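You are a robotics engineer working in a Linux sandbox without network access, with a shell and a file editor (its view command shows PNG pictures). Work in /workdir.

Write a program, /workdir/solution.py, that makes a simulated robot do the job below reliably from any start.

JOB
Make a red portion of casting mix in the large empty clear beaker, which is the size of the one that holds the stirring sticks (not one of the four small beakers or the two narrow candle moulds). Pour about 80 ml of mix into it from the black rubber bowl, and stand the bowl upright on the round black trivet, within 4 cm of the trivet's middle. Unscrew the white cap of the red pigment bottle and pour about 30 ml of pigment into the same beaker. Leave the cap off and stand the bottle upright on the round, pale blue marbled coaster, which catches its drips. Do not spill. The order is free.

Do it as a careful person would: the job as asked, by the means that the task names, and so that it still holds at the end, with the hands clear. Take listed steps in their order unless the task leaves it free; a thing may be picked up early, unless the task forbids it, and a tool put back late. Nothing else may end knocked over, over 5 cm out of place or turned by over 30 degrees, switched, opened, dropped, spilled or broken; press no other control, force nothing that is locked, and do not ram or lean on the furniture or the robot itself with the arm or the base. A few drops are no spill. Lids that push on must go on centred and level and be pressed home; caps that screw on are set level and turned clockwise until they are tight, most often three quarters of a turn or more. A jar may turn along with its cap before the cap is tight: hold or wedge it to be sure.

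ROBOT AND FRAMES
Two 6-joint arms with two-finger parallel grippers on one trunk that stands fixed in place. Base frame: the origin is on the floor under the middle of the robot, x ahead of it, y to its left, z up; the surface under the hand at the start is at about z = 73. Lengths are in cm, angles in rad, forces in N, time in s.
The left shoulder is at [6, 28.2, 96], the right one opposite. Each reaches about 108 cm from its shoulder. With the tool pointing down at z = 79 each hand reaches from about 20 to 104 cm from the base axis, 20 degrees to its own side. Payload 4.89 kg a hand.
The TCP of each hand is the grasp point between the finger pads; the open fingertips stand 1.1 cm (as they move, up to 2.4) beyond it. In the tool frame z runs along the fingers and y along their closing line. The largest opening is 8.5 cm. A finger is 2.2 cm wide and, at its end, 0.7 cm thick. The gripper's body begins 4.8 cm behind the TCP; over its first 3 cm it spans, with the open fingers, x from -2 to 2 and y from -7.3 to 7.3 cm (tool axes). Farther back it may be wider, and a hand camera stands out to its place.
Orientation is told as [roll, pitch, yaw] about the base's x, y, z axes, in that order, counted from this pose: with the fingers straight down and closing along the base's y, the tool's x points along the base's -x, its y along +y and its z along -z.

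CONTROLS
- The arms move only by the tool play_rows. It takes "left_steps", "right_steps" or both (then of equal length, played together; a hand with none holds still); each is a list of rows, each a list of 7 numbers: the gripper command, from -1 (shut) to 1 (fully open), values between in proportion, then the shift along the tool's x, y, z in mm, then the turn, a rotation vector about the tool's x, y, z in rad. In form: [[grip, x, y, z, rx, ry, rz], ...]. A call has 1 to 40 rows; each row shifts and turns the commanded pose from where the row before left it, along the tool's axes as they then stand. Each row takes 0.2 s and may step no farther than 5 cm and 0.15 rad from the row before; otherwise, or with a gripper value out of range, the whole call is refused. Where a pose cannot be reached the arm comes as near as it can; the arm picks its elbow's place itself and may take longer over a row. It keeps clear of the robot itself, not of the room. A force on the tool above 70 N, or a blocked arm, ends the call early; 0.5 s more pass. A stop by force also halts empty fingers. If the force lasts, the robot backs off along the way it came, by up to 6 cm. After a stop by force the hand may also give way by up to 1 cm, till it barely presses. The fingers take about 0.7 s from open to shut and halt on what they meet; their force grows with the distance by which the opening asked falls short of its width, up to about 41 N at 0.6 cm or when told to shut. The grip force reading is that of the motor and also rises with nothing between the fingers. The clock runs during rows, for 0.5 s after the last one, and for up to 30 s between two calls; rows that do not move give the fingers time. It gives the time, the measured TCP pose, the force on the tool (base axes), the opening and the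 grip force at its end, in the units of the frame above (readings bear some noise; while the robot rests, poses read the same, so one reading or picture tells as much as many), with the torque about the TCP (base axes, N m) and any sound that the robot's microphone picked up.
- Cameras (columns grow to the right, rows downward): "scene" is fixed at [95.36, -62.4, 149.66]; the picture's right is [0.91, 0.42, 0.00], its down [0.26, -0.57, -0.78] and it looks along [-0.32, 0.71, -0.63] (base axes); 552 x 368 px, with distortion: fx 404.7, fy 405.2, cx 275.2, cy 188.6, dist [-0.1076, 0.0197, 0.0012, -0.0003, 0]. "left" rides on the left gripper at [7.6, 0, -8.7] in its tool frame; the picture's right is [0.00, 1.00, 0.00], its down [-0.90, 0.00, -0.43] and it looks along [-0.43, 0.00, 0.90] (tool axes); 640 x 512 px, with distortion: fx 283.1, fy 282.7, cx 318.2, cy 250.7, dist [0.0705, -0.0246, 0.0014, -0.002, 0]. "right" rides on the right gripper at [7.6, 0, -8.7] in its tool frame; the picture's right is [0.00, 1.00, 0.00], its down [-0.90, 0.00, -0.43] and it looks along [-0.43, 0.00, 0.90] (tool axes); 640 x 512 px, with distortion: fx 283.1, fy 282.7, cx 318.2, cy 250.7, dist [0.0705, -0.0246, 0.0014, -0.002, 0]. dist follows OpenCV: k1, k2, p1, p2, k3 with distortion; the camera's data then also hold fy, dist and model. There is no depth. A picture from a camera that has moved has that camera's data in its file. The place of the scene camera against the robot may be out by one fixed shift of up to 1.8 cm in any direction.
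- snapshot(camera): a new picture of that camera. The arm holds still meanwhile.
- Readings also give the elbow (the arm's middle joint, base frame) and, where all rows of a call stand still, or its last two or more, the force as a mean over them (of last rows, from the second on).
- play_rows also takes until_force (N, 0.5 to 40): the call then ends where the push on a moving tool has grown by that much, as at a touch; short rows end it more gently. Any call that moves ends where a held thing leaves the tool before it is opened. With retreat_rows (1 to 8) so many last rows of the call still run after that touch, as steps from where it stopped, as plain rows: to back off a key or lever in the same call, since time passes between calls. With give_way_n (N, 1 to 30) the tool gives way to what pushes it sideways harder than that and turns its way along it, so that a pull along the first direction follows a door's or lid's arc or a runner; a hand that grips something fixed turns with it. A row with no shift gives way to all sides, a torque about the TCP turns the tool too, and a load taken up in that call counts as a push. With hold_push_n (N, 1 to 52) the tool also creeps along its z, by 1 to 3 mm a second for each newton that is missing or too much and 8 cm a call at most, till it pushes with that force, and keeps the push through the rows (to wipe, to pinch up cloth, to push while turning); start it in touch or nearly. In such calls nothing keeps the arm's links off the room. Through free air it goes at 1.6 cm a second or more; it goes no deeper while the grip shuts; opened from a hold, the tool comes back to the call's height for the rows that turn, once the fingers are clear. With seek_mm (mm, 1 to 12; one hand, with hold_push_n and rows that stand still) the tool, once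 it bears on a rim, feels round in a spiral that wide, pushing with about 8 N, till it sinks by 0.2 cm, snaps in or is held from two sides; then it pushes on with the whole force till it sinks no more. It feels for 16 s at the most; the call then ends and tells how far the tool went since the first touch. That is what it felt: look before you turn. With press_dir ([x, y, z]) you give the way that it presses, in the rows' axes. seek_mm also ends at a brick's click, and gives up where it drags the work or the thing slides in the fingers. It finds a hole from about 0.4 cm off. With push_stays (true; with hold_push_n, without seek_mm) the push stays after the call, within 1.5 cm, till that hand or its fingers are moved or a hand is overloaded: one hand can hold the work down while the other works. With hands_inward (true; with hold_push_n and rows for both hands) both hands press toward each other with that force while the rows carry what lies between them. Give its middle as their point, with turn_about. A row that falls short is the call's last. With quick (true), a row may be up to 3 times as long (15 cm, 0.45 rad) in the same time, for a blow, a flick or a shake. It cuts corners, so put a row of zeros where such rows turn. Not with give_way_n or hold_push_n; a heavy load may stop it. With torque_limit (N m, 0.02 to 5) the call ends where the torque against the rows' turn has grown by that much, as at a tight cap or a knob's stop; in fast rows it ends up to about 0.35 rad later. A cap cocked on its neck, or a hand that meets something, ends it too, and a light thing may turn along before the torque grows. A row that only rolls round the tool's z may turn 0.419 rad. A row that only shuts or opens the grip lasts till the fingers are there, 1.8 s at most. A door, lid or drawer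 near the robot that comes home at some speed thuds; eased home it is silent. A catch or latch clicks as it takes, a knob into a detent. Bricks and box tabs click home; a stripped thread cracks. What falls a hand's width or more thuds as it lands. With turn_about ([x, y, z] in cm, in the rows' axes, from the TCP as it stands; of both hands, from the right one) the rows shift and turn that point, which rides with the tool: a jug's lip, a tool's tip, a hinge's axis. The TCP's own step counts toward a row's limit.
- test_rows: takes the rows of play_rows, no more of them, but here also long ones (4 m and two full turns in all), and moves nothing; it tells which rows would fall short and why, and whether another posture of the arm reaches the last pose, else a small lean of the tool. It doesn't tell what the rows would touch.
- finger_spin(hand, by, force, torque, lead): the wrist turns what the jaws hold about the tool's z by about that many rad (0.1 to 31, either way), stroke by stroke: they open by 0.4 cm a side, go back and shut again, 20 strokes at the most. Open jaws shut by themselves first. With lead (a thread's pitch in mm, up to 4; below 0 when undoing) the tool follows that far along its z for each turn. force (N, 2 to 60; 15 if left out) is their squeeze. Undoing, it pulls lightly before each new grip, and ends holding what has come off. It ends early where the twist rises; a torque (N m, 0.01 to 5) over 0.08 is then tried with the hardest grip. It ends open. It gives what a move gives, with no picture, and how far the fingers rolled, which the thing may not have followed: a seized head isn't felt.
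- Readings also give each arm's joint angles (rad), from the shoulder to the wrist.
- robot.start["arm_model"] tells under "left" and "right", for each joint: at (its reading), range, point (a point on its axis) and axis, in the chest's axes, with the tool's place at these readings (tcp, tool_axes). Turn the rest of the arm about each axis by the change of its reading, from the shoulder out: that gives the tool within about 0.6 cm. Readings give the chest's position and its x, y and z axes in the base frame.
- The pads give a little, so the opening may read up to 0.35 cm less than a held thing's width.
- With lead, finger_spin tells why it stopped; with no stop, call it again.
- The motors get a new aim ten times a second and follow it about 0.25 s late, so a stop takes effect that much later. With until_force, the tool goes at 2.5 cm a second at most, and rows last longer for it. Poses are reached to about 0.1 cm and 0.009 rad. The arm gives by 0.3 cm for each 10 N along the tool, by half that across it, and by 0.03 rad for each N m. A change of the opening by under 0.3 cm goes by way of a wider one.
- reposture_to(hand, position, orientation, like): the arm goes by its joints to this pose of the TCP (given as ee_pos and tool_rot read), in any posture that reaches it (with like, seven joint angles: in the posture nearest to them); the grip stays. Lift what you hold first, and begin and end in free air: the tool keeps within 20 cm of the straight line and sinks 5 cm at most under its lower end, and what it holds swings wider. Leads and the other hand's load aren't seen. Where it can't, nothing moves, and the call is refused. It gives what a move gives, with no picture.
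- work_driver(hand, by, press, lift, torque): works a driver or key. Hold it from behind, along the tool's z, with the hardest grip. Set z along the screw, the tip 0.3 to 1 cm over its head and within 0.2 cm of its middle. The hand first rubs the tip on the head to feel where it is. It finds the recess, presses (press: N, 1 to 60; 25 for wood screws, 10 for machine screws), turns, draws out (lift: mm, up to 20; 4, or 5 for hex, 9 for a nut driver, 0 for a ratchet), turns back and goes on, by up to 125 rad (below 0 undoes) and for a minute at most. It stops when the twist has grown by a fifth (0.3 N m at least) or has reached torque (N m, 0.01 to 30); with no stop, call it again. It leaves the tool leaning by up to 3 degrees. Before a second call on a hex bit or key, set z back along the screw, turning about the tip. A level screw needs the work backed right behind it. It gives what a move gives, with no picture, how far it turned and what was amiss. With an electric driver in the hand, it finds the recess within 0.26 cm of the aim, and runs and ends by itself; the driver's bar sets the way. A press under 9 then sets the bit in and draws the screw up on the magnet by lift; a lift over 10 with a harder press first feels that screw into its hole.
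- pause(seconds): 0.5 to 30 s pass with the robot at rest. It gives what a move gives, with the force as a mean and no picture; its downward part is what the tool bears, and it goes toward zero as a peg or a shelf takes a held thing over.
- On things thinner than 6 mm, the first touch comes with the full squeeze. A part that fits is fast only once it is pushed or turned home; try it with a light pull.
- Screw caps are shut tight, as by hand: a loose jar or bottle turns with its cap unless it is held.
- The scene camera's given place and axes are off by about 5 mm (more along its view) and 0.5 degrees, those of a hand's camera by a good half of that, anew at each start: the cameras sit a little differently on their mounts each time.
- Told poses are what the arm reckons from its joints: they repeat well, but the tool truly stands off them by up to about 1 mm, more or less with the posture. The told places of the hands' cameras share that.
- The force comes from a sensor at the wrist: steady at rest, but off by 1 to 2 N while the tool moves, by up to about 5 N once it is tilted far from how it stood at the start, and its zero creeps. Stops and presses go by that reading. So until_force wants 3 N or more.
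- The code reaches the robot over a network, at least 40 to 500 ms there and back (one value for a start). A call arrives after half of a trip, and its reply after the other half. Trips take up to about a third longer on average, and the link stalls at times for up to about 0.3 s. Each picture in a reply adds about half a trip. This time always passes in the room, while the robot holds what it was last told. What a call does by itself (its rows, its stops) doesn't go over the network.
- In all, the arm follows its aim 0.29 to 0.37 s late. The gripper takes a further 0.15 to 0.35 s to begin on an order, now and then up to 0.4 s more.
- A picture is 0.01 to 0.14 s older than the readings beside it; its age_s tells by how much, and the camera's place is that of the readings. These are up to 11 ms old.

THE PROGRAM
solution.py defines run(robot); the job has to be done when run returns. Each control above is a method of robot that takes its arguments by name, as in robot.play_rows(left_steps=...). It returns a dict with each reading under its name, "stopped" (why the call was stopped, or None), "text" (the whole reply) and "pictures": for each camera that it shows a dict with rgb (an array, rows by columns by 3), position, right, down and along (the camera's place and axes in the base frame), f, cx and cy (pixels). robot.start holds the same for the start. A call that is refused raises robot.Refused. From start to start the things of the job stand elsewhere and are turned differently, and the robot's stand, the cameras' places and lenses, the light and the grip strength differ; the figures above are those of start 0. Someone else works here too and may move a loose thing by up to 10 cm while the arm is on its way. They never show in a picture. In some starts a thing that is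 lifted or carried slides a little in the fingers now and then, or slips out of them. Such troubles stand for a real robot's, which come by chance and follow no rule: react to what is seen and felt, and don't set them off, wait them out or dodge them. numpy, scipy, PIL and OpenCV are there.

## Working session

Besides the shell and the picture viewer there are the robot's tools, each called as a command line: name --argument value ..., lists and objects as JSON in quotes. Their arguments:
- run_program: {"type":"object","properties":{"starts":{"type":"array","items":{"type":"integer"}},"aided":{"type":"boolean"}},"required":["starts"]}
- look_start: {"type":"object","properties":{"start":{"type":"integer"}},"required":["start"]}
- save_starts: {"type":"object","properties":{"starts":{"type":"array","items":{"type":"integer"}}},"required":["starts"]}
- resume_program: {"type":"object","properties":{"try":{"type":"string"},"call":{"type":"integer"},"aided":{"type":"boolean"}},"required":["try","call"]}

Start 0 reads:
clock: 0.0
left_ee_pos: [65.47, 28.72, 108.55]
left_tool_rot: [0.0, 0.0, 0.0]
left_wrist_force: [0.0, 0.0, 0.0]
left_wrist_torque: [0.0, 0.0, 0.0]
left_grip_width: 8.52
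left_finger_force: 0.0
left_joint angles: [-0.002, 0.25, 0.0, 1.435, 1.684, 1.571, -0.002]
left_elbow: [16.48, 41.3, 137.19]
right_ee_pos: [52.06, -20.59, 106.01]
right_tool_rot: [0.002, 0.002, 0.0]
right_wrist_force: [0.0, 0.0, 0.0]
right_wrist_torque: [0.0, 0.0, 0.0]
right_grip_width: 8.52
right_finger_force: 0.0
right_joint angles: [0.168, 0.016, 0.0, 1.768, 1.782, 1.569, 0.168]
right_elbow: [6.5, -41.2, 138.5]
chest position: [-0.01, 0.01, 95.99]
chest axes: [[1.0, -0.0002, 0.0], [0.0002, 1.0, 0.0], [0.0, 0.0, 1.0]]
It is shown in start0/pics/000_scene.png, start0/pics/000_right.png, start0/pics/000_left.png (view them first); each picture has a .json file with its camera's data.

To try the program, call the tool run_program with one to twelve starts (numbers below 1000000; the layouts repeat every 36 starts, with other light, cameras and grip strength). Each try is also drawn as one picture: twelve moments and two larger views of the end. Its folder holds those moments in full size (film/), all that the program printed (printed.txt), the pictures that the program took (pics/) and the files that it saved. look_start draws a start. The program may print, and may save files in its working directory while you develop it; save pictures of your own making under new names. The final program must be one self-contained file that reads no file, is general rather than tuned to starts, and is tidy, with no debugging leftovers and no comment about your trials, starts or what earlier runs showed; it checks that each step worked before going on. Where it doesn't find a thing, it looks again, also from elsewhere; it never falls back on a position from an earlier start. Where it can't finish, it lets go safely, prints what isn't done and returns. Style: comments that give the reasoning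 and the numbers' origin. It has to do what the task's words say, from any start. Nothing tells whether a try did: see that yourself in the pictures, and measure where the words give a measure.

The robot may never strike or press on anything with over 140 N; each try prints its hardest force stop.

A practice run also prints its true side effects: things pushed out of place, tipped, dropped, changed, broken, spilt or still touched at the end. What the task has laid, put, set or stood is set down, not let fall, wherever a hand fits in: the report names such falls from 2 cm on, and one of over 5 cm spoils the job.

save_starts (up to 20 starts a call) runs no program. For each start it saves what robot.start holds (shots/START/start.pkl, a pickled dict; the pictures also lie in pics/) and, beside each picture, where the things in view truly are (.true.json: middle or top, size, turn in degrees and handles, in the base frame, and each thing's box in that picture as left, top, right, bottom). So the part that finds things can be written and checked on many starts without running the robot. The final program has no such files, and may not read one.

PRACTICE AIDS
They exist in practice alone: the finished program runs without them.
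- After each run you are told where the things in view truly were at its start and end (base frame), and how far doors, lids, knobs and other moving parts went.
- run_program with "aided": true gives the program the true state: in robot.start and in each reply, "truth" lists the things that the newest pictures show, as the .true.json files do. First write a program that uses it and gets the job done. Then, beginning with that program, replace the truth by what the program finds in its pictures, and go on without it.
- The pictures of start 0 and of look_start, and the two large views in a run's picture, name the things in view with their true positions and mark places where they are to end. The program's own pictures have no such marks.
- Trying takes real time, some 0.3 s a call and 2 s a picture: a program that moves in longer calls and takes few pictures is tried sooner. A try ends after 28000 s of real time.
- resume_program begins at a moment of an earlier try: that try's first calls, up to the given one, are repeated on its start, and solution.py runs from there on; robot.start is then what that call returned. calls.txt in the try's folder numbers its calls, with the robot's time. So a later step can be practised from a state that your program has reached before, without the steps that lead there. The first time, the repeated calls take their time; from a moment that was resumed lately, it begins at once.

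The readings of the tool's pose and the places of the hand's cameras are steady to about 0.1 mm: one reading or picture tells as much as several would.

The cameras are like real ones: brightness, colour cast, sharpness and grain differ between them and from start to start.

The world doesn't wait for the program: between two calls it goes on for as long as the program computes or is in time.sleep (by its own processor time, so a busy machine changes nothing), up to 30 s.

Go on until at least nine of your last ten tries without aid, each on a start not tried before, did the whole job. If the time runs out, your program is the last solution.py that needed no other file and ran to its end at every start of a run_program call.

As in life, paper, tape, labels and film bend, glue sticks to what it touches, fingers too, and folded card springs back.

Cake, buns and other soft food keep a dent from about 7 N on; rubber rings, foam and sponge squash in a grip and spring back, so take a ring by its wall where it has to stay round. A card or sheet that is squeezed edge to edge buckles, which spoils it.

```bash
cd /workdir; ls -laR . | head -50; cat start0/pics/*.json; nproc; free -g; python3 -c "import cv2, scipy, numpy; print(cv2.__version__, scipy.__version__, numpy.__version__)"
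```

```text
.:
total 16
drwxr-xr-x  4 agent agent 4096 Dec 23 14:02 .
drwxr-xr-x 22 root  root  4096 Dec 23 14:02 ..
drwxr-xr-x  2 agent agent 4096 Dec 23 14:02 pics
drwxr-xr-x  3 agent agent 4096 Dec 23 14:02 start0

./pics:
total 8
drwxr-xr-x 2 agent agent 4096 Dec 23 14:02 .
drwxr-xr-x 4 agent agent 4096 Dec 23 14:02 ..

./start0:
total 12
drwxr-xr-x 3 agent agent 4096 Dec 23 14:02 .
drwxr-xr-x 4 agent agent 4096 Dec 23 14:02 ..
drwxr-xr-x 2 agent agent 4096 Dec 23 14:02 pics

./start0/pics:
total 1240
drwxr-xr-x 2 agent agent   4096 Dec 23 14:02 .
drwxr-xr-x 3 agent agent   4096 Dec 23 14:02 ..
-rw-r--r-- 1 agent agent    271 Jan  1  1970 000_left.json
-rw-r--r-- 1 agent agent 483357 Jan  1  1970 000_left.png
-rw-r--r-- 1 agent agent    271 Jan  1  1970 000_right.json
-rw-r--r-- 1 agent agent 438751 Jan  1  1970 000_right.png
-rw-r--r-- 1 agent agent    274 Jan  1  1970 000_scene.json
-rw-r--r-- 1 agent agent 317563 Jan  1  1970 000_scene.png
{"position": [57.85, 28.73, 117.29], "right": [0.0004, 1.0, 0.0006], "down": [0.9025, -0.0005, 0.4308], "along": [0.4308, 0.0004, -0.9025], "f": 283.1, "cx": 318.2, "cy": 250.7, "fy": 282.7, "dist": [0.0705, -0.0246, 0.0014, -0.002, 0], "model": "radial", "age_s": 0.119}{"position": [44.4, -20.65, 114.64], "right": [0.0001, 1.0, 0.0019], "down": [0.9031, -0.0009, 0.4294], "along": [0.4294, 0.0016, -0.9031], "f": 283.1, "cx": 318.2, "cy": 250.7, "fy": 282.7, "dist": [0.0705, -0.0246, 0.0014, -0.002, 0], "model": "radial", "age_s": 0.117}{"position": [95.36, -62.4, 149.66], "right": [0.9094, 0.4159, 0.0], "down": [0.2622, -0.5734, -0.7762], "along": [-0.3228, 0.7059, -0.6305], "f": 404.7, "cx": 275.2, "cy": 188.6, "fy": 405.2, "dist": [-0.1076, 0.0197, 0.0012, -0.0003, 0], "model": "radial", "age_s": 0.108}2
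               total        used        free      shared  buff/cache   available
Mem:               3           0           3           0           0           3
Swap:              0           0           0
4.12.0 1.16.1 2.3.5
```

View /workdir/start0/pics/000_scene.png

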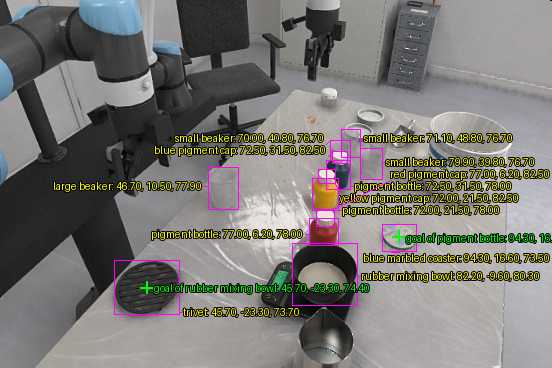

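View /workdir/start0/pics/000_right.png

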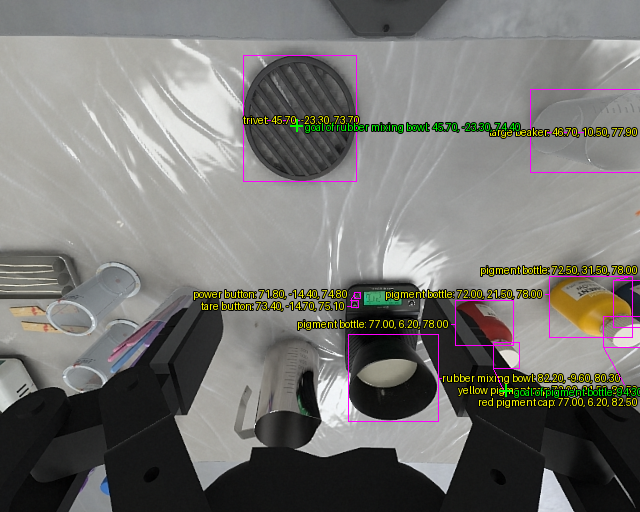

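View /workdir/start0/pics/000_left.png

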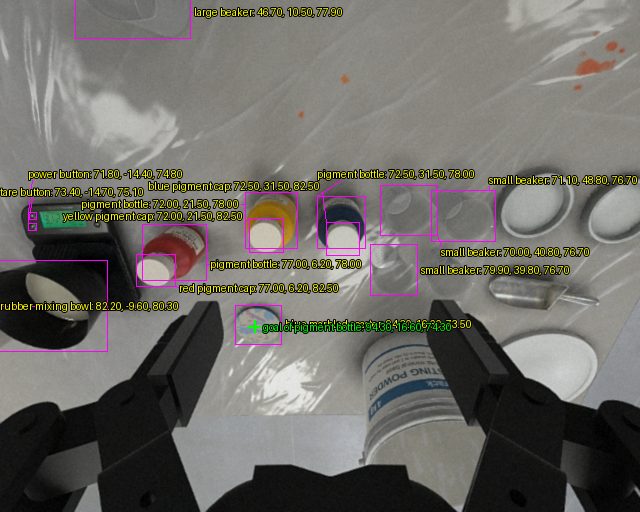

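save_starts --starts '[0,1,2,3,4,5,6,7,8,9,10,11,12,13,14,15,16,17,18,19]'

```text
shots/0: start.pkl, pics/000_scene.true.json, pics/000_right.true.json, pics/000_left.true.json
shots/1: start.pkl, pics/000_scene.true.json, pics/000_right.true.json, pics/000_left.true.json
shots/2: start.pkl, pics/000_scene.true.json, pics/000_right.true.json, pics/000_left.true.json
shots/3: start.pkl, pics/000_scene.true.json, pics/000_right.true.json, pics/000_left.true.json
shots/4: start.pkl, pics/000_scene.true.json, pics/000_right.true.json, pics/000_left.true.json
shots/5: start.pkl, pics/000_scene.true.json, pics/000_right.true.json, pics/000_left.true.json
shots/6: start.pkl, pics/000_scene.true.json, pics/000_right.true.json, pics/000_left.true.json
shots/7: start.pkl, pics/000_scene.true.json, pics/000_right.true.json, pics/000_left.true.json
shots/8: start.pkl, pics/000_scene.true.json, pics/000_right.true.json, pics/000_left.true.json
shots/9: start.pkl, pics/000_scene.true.json, pics/000_right.true.json, pics/000_left.true.json
shots/10: start.pkl, pics/000_scene.true.json, pics/000_right.true.json, pics/000_left.true.json
shots/11: start.pkl, pics/000_scene.true.json, pics/000_right.true.json, pics/000_left.true.json
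shots/12: start.pkl, pics/000_scene.true.json, pics/000_right.true.json, pics/000_left.true.json
shots/13: start.pkl, pics/000_scene.true.json, pics/000_right.true.json, pics/000_left.true.json
shots/14: start.pkl, pics/000_scene.true.json, pics/000_right.true.json, pics/000_left.true.json
shots/15: start.pkl, pics/000_scene.true.json, pics/000_right.true.json, pics/000_left.true.json
shots/16: start.pkl, pics/000_scene.true.json, pics/000_right.true.json, pics/000_left.true.json
shots/17: start.pkl, pics/000_scene.true.json, pics/000_right.true.json, pics/000_left.true.json
shots/18: start.pkl, pics/000_scene.true.json, pics/000_right.true.json, pics/000_left.true.json
shots/19: start.pkl, pics/000_scene.true.json, pics/000_right.true.json, pics/000_left.true.json
```

```bash
cd /workdir; ls -R shots/0; cat shots/0/pics/000_scene.true.json; echo; cat shots/0/pics/000_right.true.json; echo; python3 -c "
import pickle
d=pickle.load(open('shots/0/start.pkl','rb'))
for k,v in d.items():
    if k=='pictures':
        for c,p in v.items(): print(c,{a:(b if a!='rgb' else b.shape) for a,b in p.items()})
    else: print(k,repr(v))
"
```

```text
shots/0:
pics
start.pkl

shots/0/pics:
000_left.json
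000_left.png
000_left.true.json
000_right.json
000_right.png
000_right.true.json
000_scene.json
000_scene.png
000_scene.true.json
{"time_s": 0.0, "things": [{"name": "rubber mixing bowl", "centre": [82.2, -9.6, 80.3], "size": [13.2, 13.2, 8.8], "yaw": -88.0, "tilt": 0, "foot_top_z": [75.9, 84.6], "box": [292, 243, 357, 305]}, {"name": "large beaker", "centre": [46.7, 10.5, 77.9], "size": [8.5, 7.6, 9.8], "yaw": -138.0, "tilt": 0, "foot_top_z": [73.0, 82.8], "box": [208, 167, 238, 209]}, {"name": "trivet", "top": [45.7, -23.3, 74.4], "size": [9.8, 9.8], "yaw": 38.0}, {"name": "pigment bottle", "centre": [77.0, 6.2, 78.0], "size": [6.8, 6.8, 10.0], "yaw": -132.0, "tilt": 0, "foot_top_z": [73.0, 83.0], "box": [309, 218, 338, 245]}, {"name": "blue marbled coaster", "centre": [94.3, 16.6, 73.5], "size": [8.6, 8.6, 1.0], "yaw": 16.0, "tilt": 0, "foot_top_z": [73.0, 74.0], "box": [382, 224, 416, 251]}, {"name": "blue pigment cap", "centre": [72.5, 31.5, 82.5], "size": [4.2, 4.2, 1.6], "yaw": -95.0, "tilt": 0, "foot_top_z": [81.7, 83.3], "box": [332, 151, 347, 163]}, {"name": "yellow pigment cap", "centre": [72.0, 21.5, 82.5], "size": [4.2, 4.2, 1.6], "yaw": -80.0, "tilt": 0, "foot_top_z": [81.7, 83.3], "box": [318, 169, 335, 183]}, {"name": "pigment bottle", "centre": [72.5, 31.5, 78.0], "size": [6.8, 6.8, 10.0], "yaw": -95.0, "tilt": 0, "foot_top_z": [73.0, 83.0], "box": [326, 160, 350, 189]}, {"name": "trivet", "centre": [45.7, -23.3, 73.7], "size": [14.4, 14.4, 1.4], "yaw": 38.0, "tilt": 0, "foot_top_z": [73.0, 74.4], "box": [114, 260, 179, 314]}, {"name": "pigment bottle", "centre": [72.0, 21.5, 78.0], "size": [6.8, 6.8, 10.0], "yaw": -80.0, "tilt": 0, "foot_top_z": [73.0, 83.0], "box": [312, 178, 338, 210]}, {"name": "small beaker", "centre": [70.0, 40.8, 76.7], "size": [6.7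, 6.0, 7.4], "yaw": -80.0, "tilt": 0, "foot_top_z": [73.0, 80.4], "box": [330, 140, 350, 160]}, {"name": "red pigment cap", "centre": [77.0, 6.2, 82.5], "size": [4.2, 4.2, 1.6], "yaw": -132.0, "tilt": 0, "foot_top_z": [81.7, 83.3], "box": [316, 209, 334, 226]}, {"name": "small beaker", "centre": [79.9, 39.8, 76.7], "size": [6.7, 6.0, 7.4], "yaw": -65.0, "tilt": 0, "foot_top_z": [73.0, 80.4], "box": [360, 148, 382, 179]}, {"name": "power button", "centre": [71.8, -14.4, 74.8], "handles": [[71.8, -14.4, 74.9]], "moves": "slides", "axis": [0.2, 0.01, -0.98], "now": -0.0, "shut_open": [0.0, 0.1]}, {"name": "tare button", "centre": [73.4, -14.7, 75.1], "handles": [[73.4, -14.7, 75.2]], "moves": "slides", "axis": [0.2, 0.01, -0.98], "now": -0.0, "shut_open": [0.0, 0.1]}, {"name": "small beaker", "centre": [71.1, 48.8, 76.7], "size": [6.7, 6.0, 7.4], "yaw": -105.0, "tilt": 0, "foot_top_z": [73.0, 80.4], "box": [341, 129, 360, 157]}]}
{"time_s": 0.0, "things": [{"name": "rubber mixing bowl", "centre": [82.2, -9.6, 80.3], "size": [13.2, 13.2, 8.8], "yaw": -88.0, "tilt": 0, "foot_top_z": [75.9, 84.6], "box": [348, 334, 438, 421]}, {"name": "large beaker", "centre": [46.7, 10.5, 77.9], "size": [8.5, 7.6, 9.8], "yaw": -138.0, "tilt": 0, "foot_top_z": [73.0, 82.8], "box": [530, 89, 646, 172]}, {"name": "trivet", "top": [45.7, -23.3, 74.4], "size": [9.8, 9.8], "yaw": 38.0}, {"name": "pigment bottle", "centre": [77.0, 6.2, 78.0], "size": [6.8, 6.8, 10.0], "yaw": -132.0, "tilt": 0, "foot_top_z": [73.0, 83.0], "box": [455, 300, 513, 345]}, {"name": "blue marbled coaster", "centre": [94.3, 16.6, 73.5], "size": [8.6, 8.6, 1.0], "yaw": 16.0, "tilt": 0, "foot_top_z": [73.0, 74.0]}, {"name": "blue pigment cap", "centre": [72.5, 31.5, 82.5], "size": [4.2, 4.2, 1.6], "yaw": -95.0, "tilt": 0, "foot_top_z":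 [81.7, 83.3]}, {"name": "yellow pigment cap", "centre": [72.0, 21.5, 82.5], "size": [4.2, 4.2, 1.6], "yaw": -80.0, "tilt": 0, "foot_top_z": [81.7, 83.3], "box": [603, 316, 646, 347]}, {"name": "pigment bottle", "centre": [72.5, 31.5, 78.0], "size": [6.8, 6.8, 10.0], "yaw": -95.0, "tilt": 0, "foot_top_z": [73.0, 83.0], "box": [613, 280, 646, 327]}, {"name": "trivet", "centre": [45.7, -23.3, 73.7], "size": [14.4, 14.4, 1.4], "yaw": 38.0, "tilt": 0, "foot_top_z": [73.0, 74.4], "box": [243, 55, 356, 181]}, {"name": "pigment bottle", "centre": [72.0, 21.5, 78.0], "size": [6.8, 6.8, 10.0], "yaw": -80.0, "tilt": 0, "foot_top_z": [73.0, 83.0], "box": [549, 276, 632, 337]}, {"name": "small beaker", "centre": [70.0, 40.8, 76.7], "size": [6.7, 6.0, 7.4], "yaw": -80.0, "tilt": 0, "foot_top_z": [73.0, 80.4]}, {"name": "red pigment cap", "centre": [77.0, 6.2, 82.5], "size": [4.2, 4.2, 1.6], "yaw": -132.0, "tilt": 0, "foot_top_z": [81.7, 83.3], "box": [493, 342, 519, 368]}, {"name": "small beaker", "centre": [79.9, 39.8, 76.7], "size": [6.7, 6.0, 7.4], "yaw": -65.0, "tilt": 0, "foot_top_z": [73.0, 80.4]}, {"name": "power button", "centre": [71.8, -14.4, 74.8], "handles": [[71.8, -14.4, 74.9]], "moves": "slides", "axis": [0.2, 0.01, -0.98], "now": -0.0, "shut_open": [0.0, 0.1], "box": [354, 292, 360, 298]}, {"name": "tare button", "centre": [73.4, -14.7, 75.1], "handles": [[73.4, -14.7, 75.2]], "moves": "slides", "axis": [0.2, 0.01, -0.98], "now": -0.0, "shut_open": [0.0, 0.1], "box": [351, 300, 358, 307]}, {"name": "small beaker", "centre": [71.1, 48.8, 76.7], "size": [6.7, 6.0, 7.4], "yaw": -105.0, "tilt": 0, "foot_top_z": [73.0, 80.4]}]}
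stopped None
text 'clock: 0.0\nleft_ee_pos: [65.47, 28.72, 108.55]\nleft_tool_rot: [0.0, 0.0, 0.0]\nleft_wrist_force: [0.0, 0.0, 0.0]\nleft_wrist_torque: [0.0, 0.0, 0.0]\nleft_grip_width: 8.52\nleft_finger_force: 0.0\nleft_joint angles: [-0.002, 0.25, 0.0, 1.435, 1.684, 1.571, -0.002]\nleft_elbow: [16.48, 41.3, 137.19]\nright_ee_pos: [52.06, -20.59, 106.01]\nright_tool_rot: [0.002, 0.002, 0.0]\nright_wrist_force: [0.0, 0.0, 0.0]\nright_wrist_torque: [0.0, 0.0, 0.0]\nright_grip_width: 8.52\nright_finger_force: 0.0\nright_joint angles: [0.168, 0.016, 0.0, 1.768, 1.782, 1.569, 0.168]\nright_elbow: [6.5, -41.2, 138.5]\nchest position: [-0.01, 0.01, 95.99]\nchest axes: [[1.0, -0.0002, 0.0], [0.0002, 1.0, 0.0], [0.0, 0.0, 1.0]]'
clock 0.0
left_ee_pos [65.47, 28.72, 108.55]
left_tool_rot [0.0, 0.0, 0.0]
left_wrist_force [0.0, 0.0, 0.0]
left_wrist_torque [0.0, 0.0, 0.0]
left_grip_width 8.52
left_finger_force 0.0
left_joint angles [-0.002, 0.25, 0.0, 1.435, 1.684, 1.571, -0.002]
left_elbow [16.48, 41.3, 137.19]
right_ee_pos [52.06, -20.59, 106.01]
right_tool_rot [0.002, 0.002, 0.0]
right_wrist_force [0.0, 0.0, 0.0]
right_wrist_torque [0.0, 0.0, 0.0]
right_grip_width 8.52
right_finger_force 0.0
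right_joint angles [0.168, 0.016, 0.0, 1.768, 1.782, 1.569, 0.168]
right_elbow [6.5, -41.2, 138.5]
chest position [-0.01, 0.01, 95.99]
chest axes [[1.0, -0.0002, 0.0], [0.0002, 1.0, 0.0], [0.0, 0.0, 1.0]]
scene {'position': array([ 95.36, -62.4 , 149.66]), 'right': array([0.9094, 0.4159, 0.    ]), 'down': array([ 0.2622, -0.5734, -0.7762]), 'along': array([-0.3228,  0.7059, -0.6305]), 'f': 404.7, 'cx': 275.2, 'cy': 188.6, 'fy': 405.2, 'dist': array([-0.1076,  0.0197,  0.0012, -0.0003,  0.    ]), 'model': 'radial', 'age_s': 0.108, 'rgb': (368, 552, 3)}
right {'position': array([ 44.4 , -20.65, 114.64]), 'right': array([1.0e-04, 1.0e+00, 1.9e-03]), 'down': array([ 9.031e-01, -9.000e-04,  4.294e-01]), 'along': array([ 0.4294,  0.0016, -0.9031]), 'f': 283.1, 'cx': 318.2, 'cy': 250.7, 'fy': 282.7, 'dist': array([ 0.0705, -0.0246,  0.0014, -0.002 ,  0.    ]), 'model': 'radial', 'age_s': 0.117, 'rgb': (512, 640, 3)}
left {'position': array([ 57.85,  28.73, 117.29]), 'right': array([4.e-04, 1.e+00, 6.e-04]), 'down': array([ 9.025e-01, -5.000e-04,  4.308e-01]), 'along': array([ 4.308e-01,  4.000e-04, -9.025e-01]), 'f': 283.1, 'cx': 318.2, 'cy': 250.7, 'fy': 282.7, 'dist': array([ 0.0705, -0.0246,  0.0014, -0.002 ,  0.    ]), 'model': 'radial', 'age_s': 0.119, 'rgb': (512, 640, 3)}
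arm_model {'left': {'at': [-0.00227, 0.24923, 0.0, 1.43484, 1.68459, 1.5708, -0.00244], 'range': [[-2.96706, 2.96706], [-1.65806, 1.95477], [0.0, 0.0], [0.03491, 2.86234], [-1.15192, 4.76475], [-2.96706, 2.96706], [-3.05433, 3.05433]], 'point': [[6.0, 42.0, 0.0], [6.03, 28.2, 0.0], [6.03, 28.2, 0.0], [16.49, 41.32, 41.19], [55.44, 41.42, 36.75], [55.47, 28.72, 36.75], [65.47, 28.74, 26.76]], 'axis': [[0.0, 0.0, -1.0], [-0.0023, 1.0, 0.0], [0.0, 0.0, 0.0], [-0.0023, 1.0, 0.0], [0.0023, -1.0, 0.0], [1.0, 0.0023, 0.0005], [-0.0005, 0.0, 1.0]], 'slides': [False, False, False, False, False, False, False], 'tcp': [65.48, 28.74, 12.55], 'tool_axes': [[-1.0, 0.0002, -0.0005], [0.0002, 1.0, 0.0], [0.0005, 0.0, -1.0]]}, 'right': {'at': [0.1672, 0.01606, 0.0, 1.76749, 1.78285, 1.5694, 0.1672], 'range': [[-2.96706, 2.96706], [-1.65806, 1.95477], [0.0, 0.0], [0.03491, 2.86234], [-1.15192, 4.76475], [-2.96706, 2.96706], [-3.05433, 3.05433]], 'point': [[6.0, -42.0, 0.0], [3.7, -28.39, 0.0], [3.7, -28.39, 0.0], [6.56, -41.2, 42.49], [44.34, -34.82, 34.22], [42.23, -22.3, 34.22], [52.08, -20.62, 24.21]], 'axis': [[0.0, 0.0, 1.0], [-0.1665, 0.986, 0.0], [0.0, 0.0, 0.0], [-0.1665, 0.986, 0.0], [0.1665, -0.986, 0.0], [-0.986, -0.1665, 0.0007], [-0.001, 0.0013, -1.0]], 'slides': [False, False, False, False, False, False, False], 'tcp': [52.06, -20.6, 10.01], 'tool_axes': [[-1.0, -0.0001, 0.001], [-0.0001, 1.0, 0.0013], [-0.001, 0.0013, -1.0]]}}
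```

save_starts --starts '[20,21,22,23,24,25,26,27,28,29,30,31,32,33,34,35]'

```text
shots/20: start.pkl, pics/000_scene.true.json, pics/000_right.true.json, pics/000_left.true.json
shots/21: start.pkl, pics/000_scene.true.json, pics/000_right.true.json, pics/000_left.true.json
shots/22: start.pkl, pics/000_scene.true.json, pics/000_right.true.json, pics/000_left.true.json
shots/23: start.pkl, pics/000_scene.true.json, pics/000_right.true.json, pics/000_left.true.json
shots/24: start.pkl, pics/000_scene.true.json, pics/000_right.true.json, pics/000_left.true.json
shots/25: start.pkl, pics/000_scene.true.json, pics/000_right.true.json, pics/000_left.true.json
shots/26: start.pkl, pics/000_scene.true.json, pics/000_right.true.json, pics/000_left.true.json
shots/27: start.pkl, pics/000_scene.true.json, pics/000_right.true.json, pics/000_left.true.json
shots/28: start.pkl, pics/000_scene.true.json, pics/000_right.true.json, pics/000_left.true.json
shots/29: start.pkl, pics/000_scene.true.json, pics/000_right.true.json, pics/000_left.true.json
shots/30: start.pkl, pics/000_scene.true.json, pics/000_right.true.json, pics/000_left.true.json
shots/31: start.pkl, pics/000_scene.true.json, pics/000_right.true.json, pics/000_left.true.json
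shots/32: start.pkl, pics/000_scene.true.json, pics/000_right.true.json, pics/000_left.true.json
shots/33: start.pkl, pics/000_scene.true.json, pics/000_right.true.json, pics/000_left.true.json
shots/34: start.pkl, pics/000_scene.true.json, pics/000_right.true.json, pics/000_left.true.json
shots/35: start.pkl, pics/000_scene.true.json, pics/000_right.true.json, pics/000_left.true.json
```

```bash
cd /workdir; mkdir -p dev; cat > dev/summ.py <<'E'
import pickle, json, glob, sys
import numpy as np
def load(s):
    d=pickle.load(open(f'/workdir/shots/{s}/start.pkl','rb'))
    T={}
    for c in ('scene','left','right'):
        for t in json.load(open(f'/workdir/shots/{s}/pics/000_{c}.true.json'))['things']:
            key=(t['name'],tuple(t.get('centre',t.get('top'))))
            T[key]=t
    return d,list(T.values())
if __name__=='__main__':
  for s in range(int(sys.argv[1]),int(sys.argv[2])):
    d,T=load(s)
    def g(n):
        r=[t for t in T if t['name']==n and 'centre' in t]
        return r[0] if r else None
    out=f'{s:2d} '
    for n,k in (('rubber mixing bowl','bowl'),('large beaker','beak'),('trivet','triv'),('red pigment cap','red'),('yellow pigment cap','yel'),('blue pigment cap','blu'),('blue marbled coaster','coas')):
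        t=g(n)
        out+=f"{k} "+(f"{t['centre'][0]:.0f},{t['centre'][1]:.0f} " if t else 'None ')
    t=g('large beaker'); b=g('rubber mixing bowl')
    print(out, t and t['size'], t and t['foot_top_z'], b['size'], b['foot_top_z'], d['chest position'], d['left_ee_pos'], d['right_ee_pos'], d['pictures']['scene']['position'])
E
python3 dev/summ.py 0 20
```

```text
 0 bowl 82,-10 beak 47,10 triv 46,-23 red 77,6 yel 72,22 blu 72,32 coas 94,17  [8.5, 7.6, 9.8] [73.0, 82.8] [13.2, 13.2, 8.8] [75.9, 84.6] [-0.01, 0.01, 95.99] [65.47, 28.72, 108.55] [52.06, -20.59, 106.01] [ 95.36 -62.4  149.66]
 1 bowl 92,-10 beak 56,6 triv 61,-44 red 75,11 yel 82,22 blu None coas 101,14  [8.5, 7.6, 9.8] [73.0, 82.8] [13.2, 13.2, 8.8] [75.9, 84.6] [-0.01, 0.01, 96.01] [51.95, 21.17, 116.06] [52.98, -18.38, 106.61] [106.98  51.94 146.79]
 2 bowl 67,-5 beak 29,3 triv None red 49,-7 yel 57,26 blu 58,36 coas 88,15  [8.5, 7.6, 9.8] [73.0, 82.8] [13.2, 13.2, 8.8] [75.9, 84.6] [-0.0, 0.02, 96.01] [54.31, 13.83, 107.18] [57.15, -34.93, 115.87] [118.73 -34.43 154.26]
 3 bowl 82,-5 beak 56,20 triv None red 71,13 yel 72,26 blu 72,36 coas 92,18  [8.5, 7.6, 9.8] [73.0, 82.8] [13.2, 13.2, 8.8] [75.9, 84.6] [0.01, 0.01, 96.02] [64.19, 35.27, 109.08] [54.18, -14.39, 108.06] [127.72 -13.66 158.93]
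 4 bowl 82,-5 beak 58,-3 triv 57,-33 red 72,10 yel 72,26 blu 72,36 coas 96,30  [8.5, 7.6, 9.8] [73.0, 82.8] [13.2, 13.2, 8.8] [75.9, 84.6] [0.02, 0.01, 96.0] [66.43, 37.33, 109.3] [52.69, -19.16, 110.6] [106.83  56.25 153.61]
 5 bowl 92,0 beak 61,18 triv 60,-13 red 72,20 yel None blu None coas 104,18  [8.5, 7.6, 9.8] [73.0, 82.8] [13.2, 13.2, 8.8] [75.9, 84.6] [-0.01, 0.01, 96.0] [48.58, 27.96, 113.5] [54.54, -12.93, 115.64] [112.18 -31.16 164.12]
 6 bowl 92,-5 beak 54,6 triv 59,-19 red 72,15 yel 82,26 blu None coas 85,11  [8.5, 7.6, 9.8] [73.0, 82.8] [13.2, 13.2, 8.8] [75.9, 84.6] [0.0, 0.02, 96.0] [51.23, 22.81, 115.45] [54.58, -12.52, 113.32] [ 76.14  52.98 155.61]
 7 bowl 87,0 beak 49,5 triv 52,-18 red 67,-5 yel 77,32 blu 78,42 coas 82,18  [8.5, 7.6, 9.8] [73.0, 82.8] [13.2, 13.2, 8.8] [75.9, 84.6] [0.0, -0.01, 96.02] [63.64, 25.52, 109.4] [51.38, -22.31, 116.01] [100.62 -47.35 147.37]
 8 bowl 87,-5 beak 64,7 triv 63,-26 red 68,17 yel 77,26 blu 78,36 coas 102,24  [8.5, 7.6, 9.8] [73.0, 82.8] [13.2, 13.2, 8.8] [75.9, 84.6] [0.0, -0.02, 96.01] [52.21, 28.15, 112.27] [52.55, -19.51, 110.68] [105.65 -70.64 136.98]
 9 bowl 87,-5 beak 63,-11 triv 58,-36 red 79,9 yel 77,26 blu 78,36 coas 101,14  [8.5, 7.6, 9.8] [73.0, 82.8] [13.2, 13.2, 8.8] [75.9, 84.6] [0.01, -0.0, 96.02] [55.36, 27.49, 110.99] [50.04, -25.29, 116.71] [ 87.16  46.89 160.68]
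10 bowl 82,-5 beak 58,24 triv 44,-34 red 72,14 yel 72,26 blu 72,36 coas 97,-4  [8.5, 7.6, 9.8] [73.0, 82.8] [13.2, 13.2, 8.8] [75.9, 84.6] [0.01, -0.0, 95.99] [58.6, 22.75, 111.3] [51.72, -21.56, 111.02] [101.53 -53.52 164.26]
11 bowl 92,-5 beak 55,1 triv 57,-18 red 84,11 yel 82,26 blu 82,36 coas 96,10  [8.5, 7.6, 9.8] [73.0, 82.8] [13.2, 13.2, 8.8] [75.9, 84.6] [-0.01, -0.01, 96.01] [61.09, 22.89, 108.21] [58.43, -27.7, 113.4] [114.73 -48.24 148.93]
12 bowl 82,-10 beak 47,-2 triv None red None yel None blu None coas 87,23  [8.5, 7.6, 9.8] [73.0, 82.8] [13.2, 13.2, 8.8] [75.9, 84.6] [-0.02, -0.01, 96.0] [45.99, 11.54, 116.65] [67.22, -44.26, 106.11] [118.05 -76.12 190.86]
13 bowl 92,-10 beak 70,10 triv None red 82,8 yel 82,22 blu 82,32 coas 100,12  [8.5, 7.6, 9.8] [73.0, 82.8] [13.2, 13.2, 8.8] [75.9, 84.6] [0.01, 0.01, 95.99] [52.86, 18.56, 111.26] [54.36, -23.8, 111.1] [105.47 -85.9  145.3 ]
14 bowl 72,0 beak 34,4 triv None red 58,20 yel 62,32 blu 62,42 coas 93,18  [8.5, 7.6, 9.8] [73.0, 82.8] [13.2, 13.2, 8.8] [75.9, 84.6] [0.01, 0.01, 95.99] [57.07, 39.03, 109.16] [56.98, -18.01, 112.98] [117.55  -7.62 162.42]
15 bowl 58,10 beak 91,-13 triv None red 64,-6 yel 68,-22 blu 68,-32 coas 33,-16  [8.5, 7.6, 9.8] [73.0, 82.8] [13.2, 13.2, 8.8] [75.9, 84.6] [0.0, 0.01, 95.98] [52.92, 18.53, 115.96] [51.7, -21.62, 115.32] [ 96.32 -31.87 171.02]
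16 bowl 87,-10 beak 51,4 triv 59,-19 red 72,5 yel 77,22 blu 78,32 coas 103,-9  [8.5, 7.6, 9.8] [73.0, 82.8] [13.2, 13.2, 8.8] [75.9, 84.6] [0.0, 0.0, 96.01] [54.91, 25.58, 107.78] [59.18, -26.23, 112.5] [ 108.59 -103.    156.89]
17 bowl 58,-0 beak 89,-22 triv None red None yel None blu None coas 33,-12  [8.5, 7.6, 9.8] [73.0, 82.8] [13.2, 13.2, 8.8] [75.9, 84.6] [0.01, 0.02, 95.99] [54.74, 12.12, 106.71] [48.65, -27.82, 116.69] [102.61 -35.63 167.54]
18 bowl 92,0 beak 68,23 triv 62,-13 red None yel 82,32 blu 82,42 coas 94,26  [8.5, 7.6, 9.8] [73.0, 82.8] [13.2, 13.2, 8.8] [75.9, 84.6] [-0.01, 0.0, 96.02] [60.94, 42.83, 106.6] [60.66, -19.25, 106.23] [127.83 -52.13 174.43]
19 bowl 87,-5 beak 63,15 triv 53,-14 red 79,16 yel 77,26 blu 78,36 coas 104,7  [8.5, 7.6, 9.8] [73.0, 82.8] [13.2, 13.2, 8.8] [75.9, 84.6] [-0.01, -0.01, 96.0] [58.49, 37.63, 111.79] [58.91, -17.53, 112.86] [ 95.84 -36.04 163.72]
```

```bash
cd /workdir; python3 dev/summ.py 20 36 | cut -c1-260; cat > dev/mont.py <<'E'
import cv2, numpy as np, sys
def mont(files,cols,out,scale=1.0,labels=None):
    ims=[cv2.imread(f) if isinstance(f,str) else f for f in files]
    ims=[cv2.resize(i,None,fx=scale,fy=scale,interpolation=cv2.INTER_AREA if scale<1 else cv2.INTER_CUBIC) for i in ims]
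    h=max(i.shape[0] for i in ims); w=max(i.shape[1] for i in ims)
    rows=(len(ims)+cols-1)//cols
    M=np.zeros((rows*h,cols*w,3),np.uint8)
    for k,i in enumerate(ims):
        i=i.copy()
        if labels: cv2.putText(i,str(labels[k]),(4,18),0,0.6,(0,255,255),2)
        M[k//cols*h:k//cols*h+i.shape[0],k%cols*w:k%cols*w+i.shape[1]]=i
    cv2.imwrite(out,M)
if __name__=='__main__':
    for a in (0,12,24):
        mont([f'/workdir/shots/{s}/pics/000_scene.png' for s in range(a,a+12)],3,f'/workdir/dev/m{a}.png',1.0,list(range(a,a+12)))
E
python3 dev/mont.py
```

```text
20 bowl 58,10 beak 92,-8 triv None red 66,-4 yel 68,-22 blu 68,-32 coas 30,-15  [8.5, 7.6, 9.8] [73.0, 82.8] [13.2, 13.2, 8.8] [75.9, 84.6] [-0.0, 0.03, 96.0] [54.42, 27.87, 114.01] [60.47, -20.23, 108.16] [120.06  38.78 151.77]
21 bowl 87,-5 beak 57,3 triv 52,-20 red 81,15 yel 77,26 blu 78,36 coas 96,13  [8.5, 7.6, 9.8] [73.0, 82.8] [13.2, 13.2, 8.8] [75.9, 84.6] [-0.0, -0.01, 95.99] [50.83, 23.59, 112.69] [52.43, -19.85, 109.3] [109.37 -51.   150.67]
22 bowl 82,-10 beak 44,-8 triv None red None yel None blu None coas 105,5  [8.5, 7.6, 9.8] [73.0, 82.8] [13.2, 13.2, 8.8] [75.9, 84.6] [0.02, -0.0, 95.99] [54.46, 13.16, 115.13] [59.12, -42.34, 113.0] [129.06  12.25 160.4 ]
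23 bowl 87,-10 beak 49,-4 triv 62,-22 red 76,11 yel 77,22 blu 78,32 coas 95,13  [8.5, 7.6, 9.8] [73.0, 82.8] [13.2, 13.2, 8.8] [75.9, 84.6] [-0.0, -0.01, 95.99] [51.48, 22.18, 115.5] [50.24, -24.77, 114.05] [ 86.84  41.57 166.59]
24 bowl 82,-10 beak 49,-7 triv None red None yel 72,22 blu 72,32 coas 101,3  [8.5, 7.6, 9.8] [73.0, 82.8] [13.2, 13.2, 8.8] [75.9, 84.6] [-0.0, 0.01, 96.0] [64.87, 21.59, 106.74] [68.02, -42.63, 108.74] [115.43  28.77 159.01]
25 bowl 87,-10 beak 51,-3 triv 56,-25 red None yel 77,22 blu 78,32 coas 101,-11  [8.5, 7.6, 9.8] [73.0, 82.8] [13.2, 13.2, 8.8] [75.9, 84.6] [0.02, 0.01, 95.99] [51.55, 21.9, 106.1] [50.67, -23.82, 113.4] [ 99.07 -48.3  166.97]
26 bowl 82,-5 beak 40,-2 triv None red 84,22 yel 72,26 blu 72,36 coas 73,13  [8.5, 7.6, 9.8] [73.0, 82.8] [13.2, 13.2, 8.8] [75.9, 84.6] [0.0, 0.02, 96.01] [67.99, 35.76, 107.46] [53.61, -16.6, 116.26] [103.77  15.18 166.45]
27 bowl 72,0 beak 50,6 triv None red 69,22 yel 62,32 blu 62,42 coas 95,11  [8.5, 7.6, 9.8] [73.0, 82.8] [13.2, 13.2, 8.8] [75.9, 84.6] [-0.01, 0.01, 95.99] [56.63, 28.76, 112.56] [54.44, -13.47, 111.4] [ 90.32 -67.78 147.84]
28 bowl 87,0 beak 63,-2 triv 54,-28 red 71,18 yel 77,32 blu 78,42 coas 93,34  [8.5, 7.6, 9.8] [73.0, 82.8] [13.2, 13.2, 8.8] [75.9, 84.6] [-0.02, -0.0, 96.0] [62.07, 36.81, 108.2] [54.98, -10.84, 110.01] [108.05 -62.7  195.47]
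29 bowl 58,-0 beak 96,6 triv None red 77,-28 yel 68,-32 blu 68,-42 coas 33,-22  [8.5, 7.6, 9.8] [73.0, 82.8] [13.2, 13.2, 8.8] [75.9, 84.6] [0.01, 0.0, 96.03] [46.7, 7.6, 115.53] [49.24, -26.83, 114.27] [ 81.08 -64.   157.94]
30 bowl 92,-5 beak 68,-12 triv None red None yel None blu None coas 92,27  [8.5, 7.6, 9.8] [73.0, 82.8] [13.2, 13.2, 8.8] [75.9, 84.6] [-0.01, 0.01, 96.0] [54.73, 29.23, 109.42] [68.04, -34.24, 107.89] [ 81.    52.46 161.88]
31 bowl 67,-5 beak 31,14 triv None red None yel 57,26 blu 58,36 coas 95,10  [8.5, 7.6, 9.8] [73.0, 82.8] [13.2, 13.2, 8.8] [75.9, 84.6] [-0.01, 0.02, 96.01] [47.97, 29.04, 110.83] [50.91, -23.47, 106.81] [110.72 -26.84 164.49]
32 bowl 72,0 beak 39,2 triv None red None yel 62,32 blu None coas 90,6  [8.5, 7.6, 9.8] [73.0, 82.8] [13.2, 13.2, 8.8] [75.9, 84.6] [0.01, 0.02, 95.99] [49.43, 26.53, 115.82] [55.0, -10.93, 106.65] [116.66  25.6  153.93]
33 bowl 67,5 beak 28,30 triv None red None yel 57,36 blu 58,46 coas 89,11  [8.5, 7.6, 9.8] [73.0, 82.8] [13.2, 13.2, 8.8] [75.9, 84.6] [0.02, 0.01, 96.02] [47.17, 36.63, 114.3] [55.57, -7.57, 108.68] [ 76.84 -77.75 148.43]
34 bowl 87,-10 beak 50,-19 triv 63,-40 red 70,6 yel 77,22 blu 78,32 coas 97,15  [8.5, 7.6, 9.8] [73.0, 82.8] [13.2, 13.2, 8.8] [75.9, 84.6] [0.01, 0.01, 96.0] [62.09, 14.54, 108.7] [50.98, -23.3, 111.69] [ 90.81 -68.87 164.55]
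35 bowl 72,0 beak 43,17 triv None red 62,18 yel 62,32 blu None coas 90,16  [8.5, 7.6, 9.8] [73.0, 82.8] [13.2, 13.2, 8.8] [75.9, 84.6] [0.01, 0.0, 96.0] [50.05, 25.33, 110.95] [64.9, -18.07, 107.1] [ 88.08  65.19 145.53]
```

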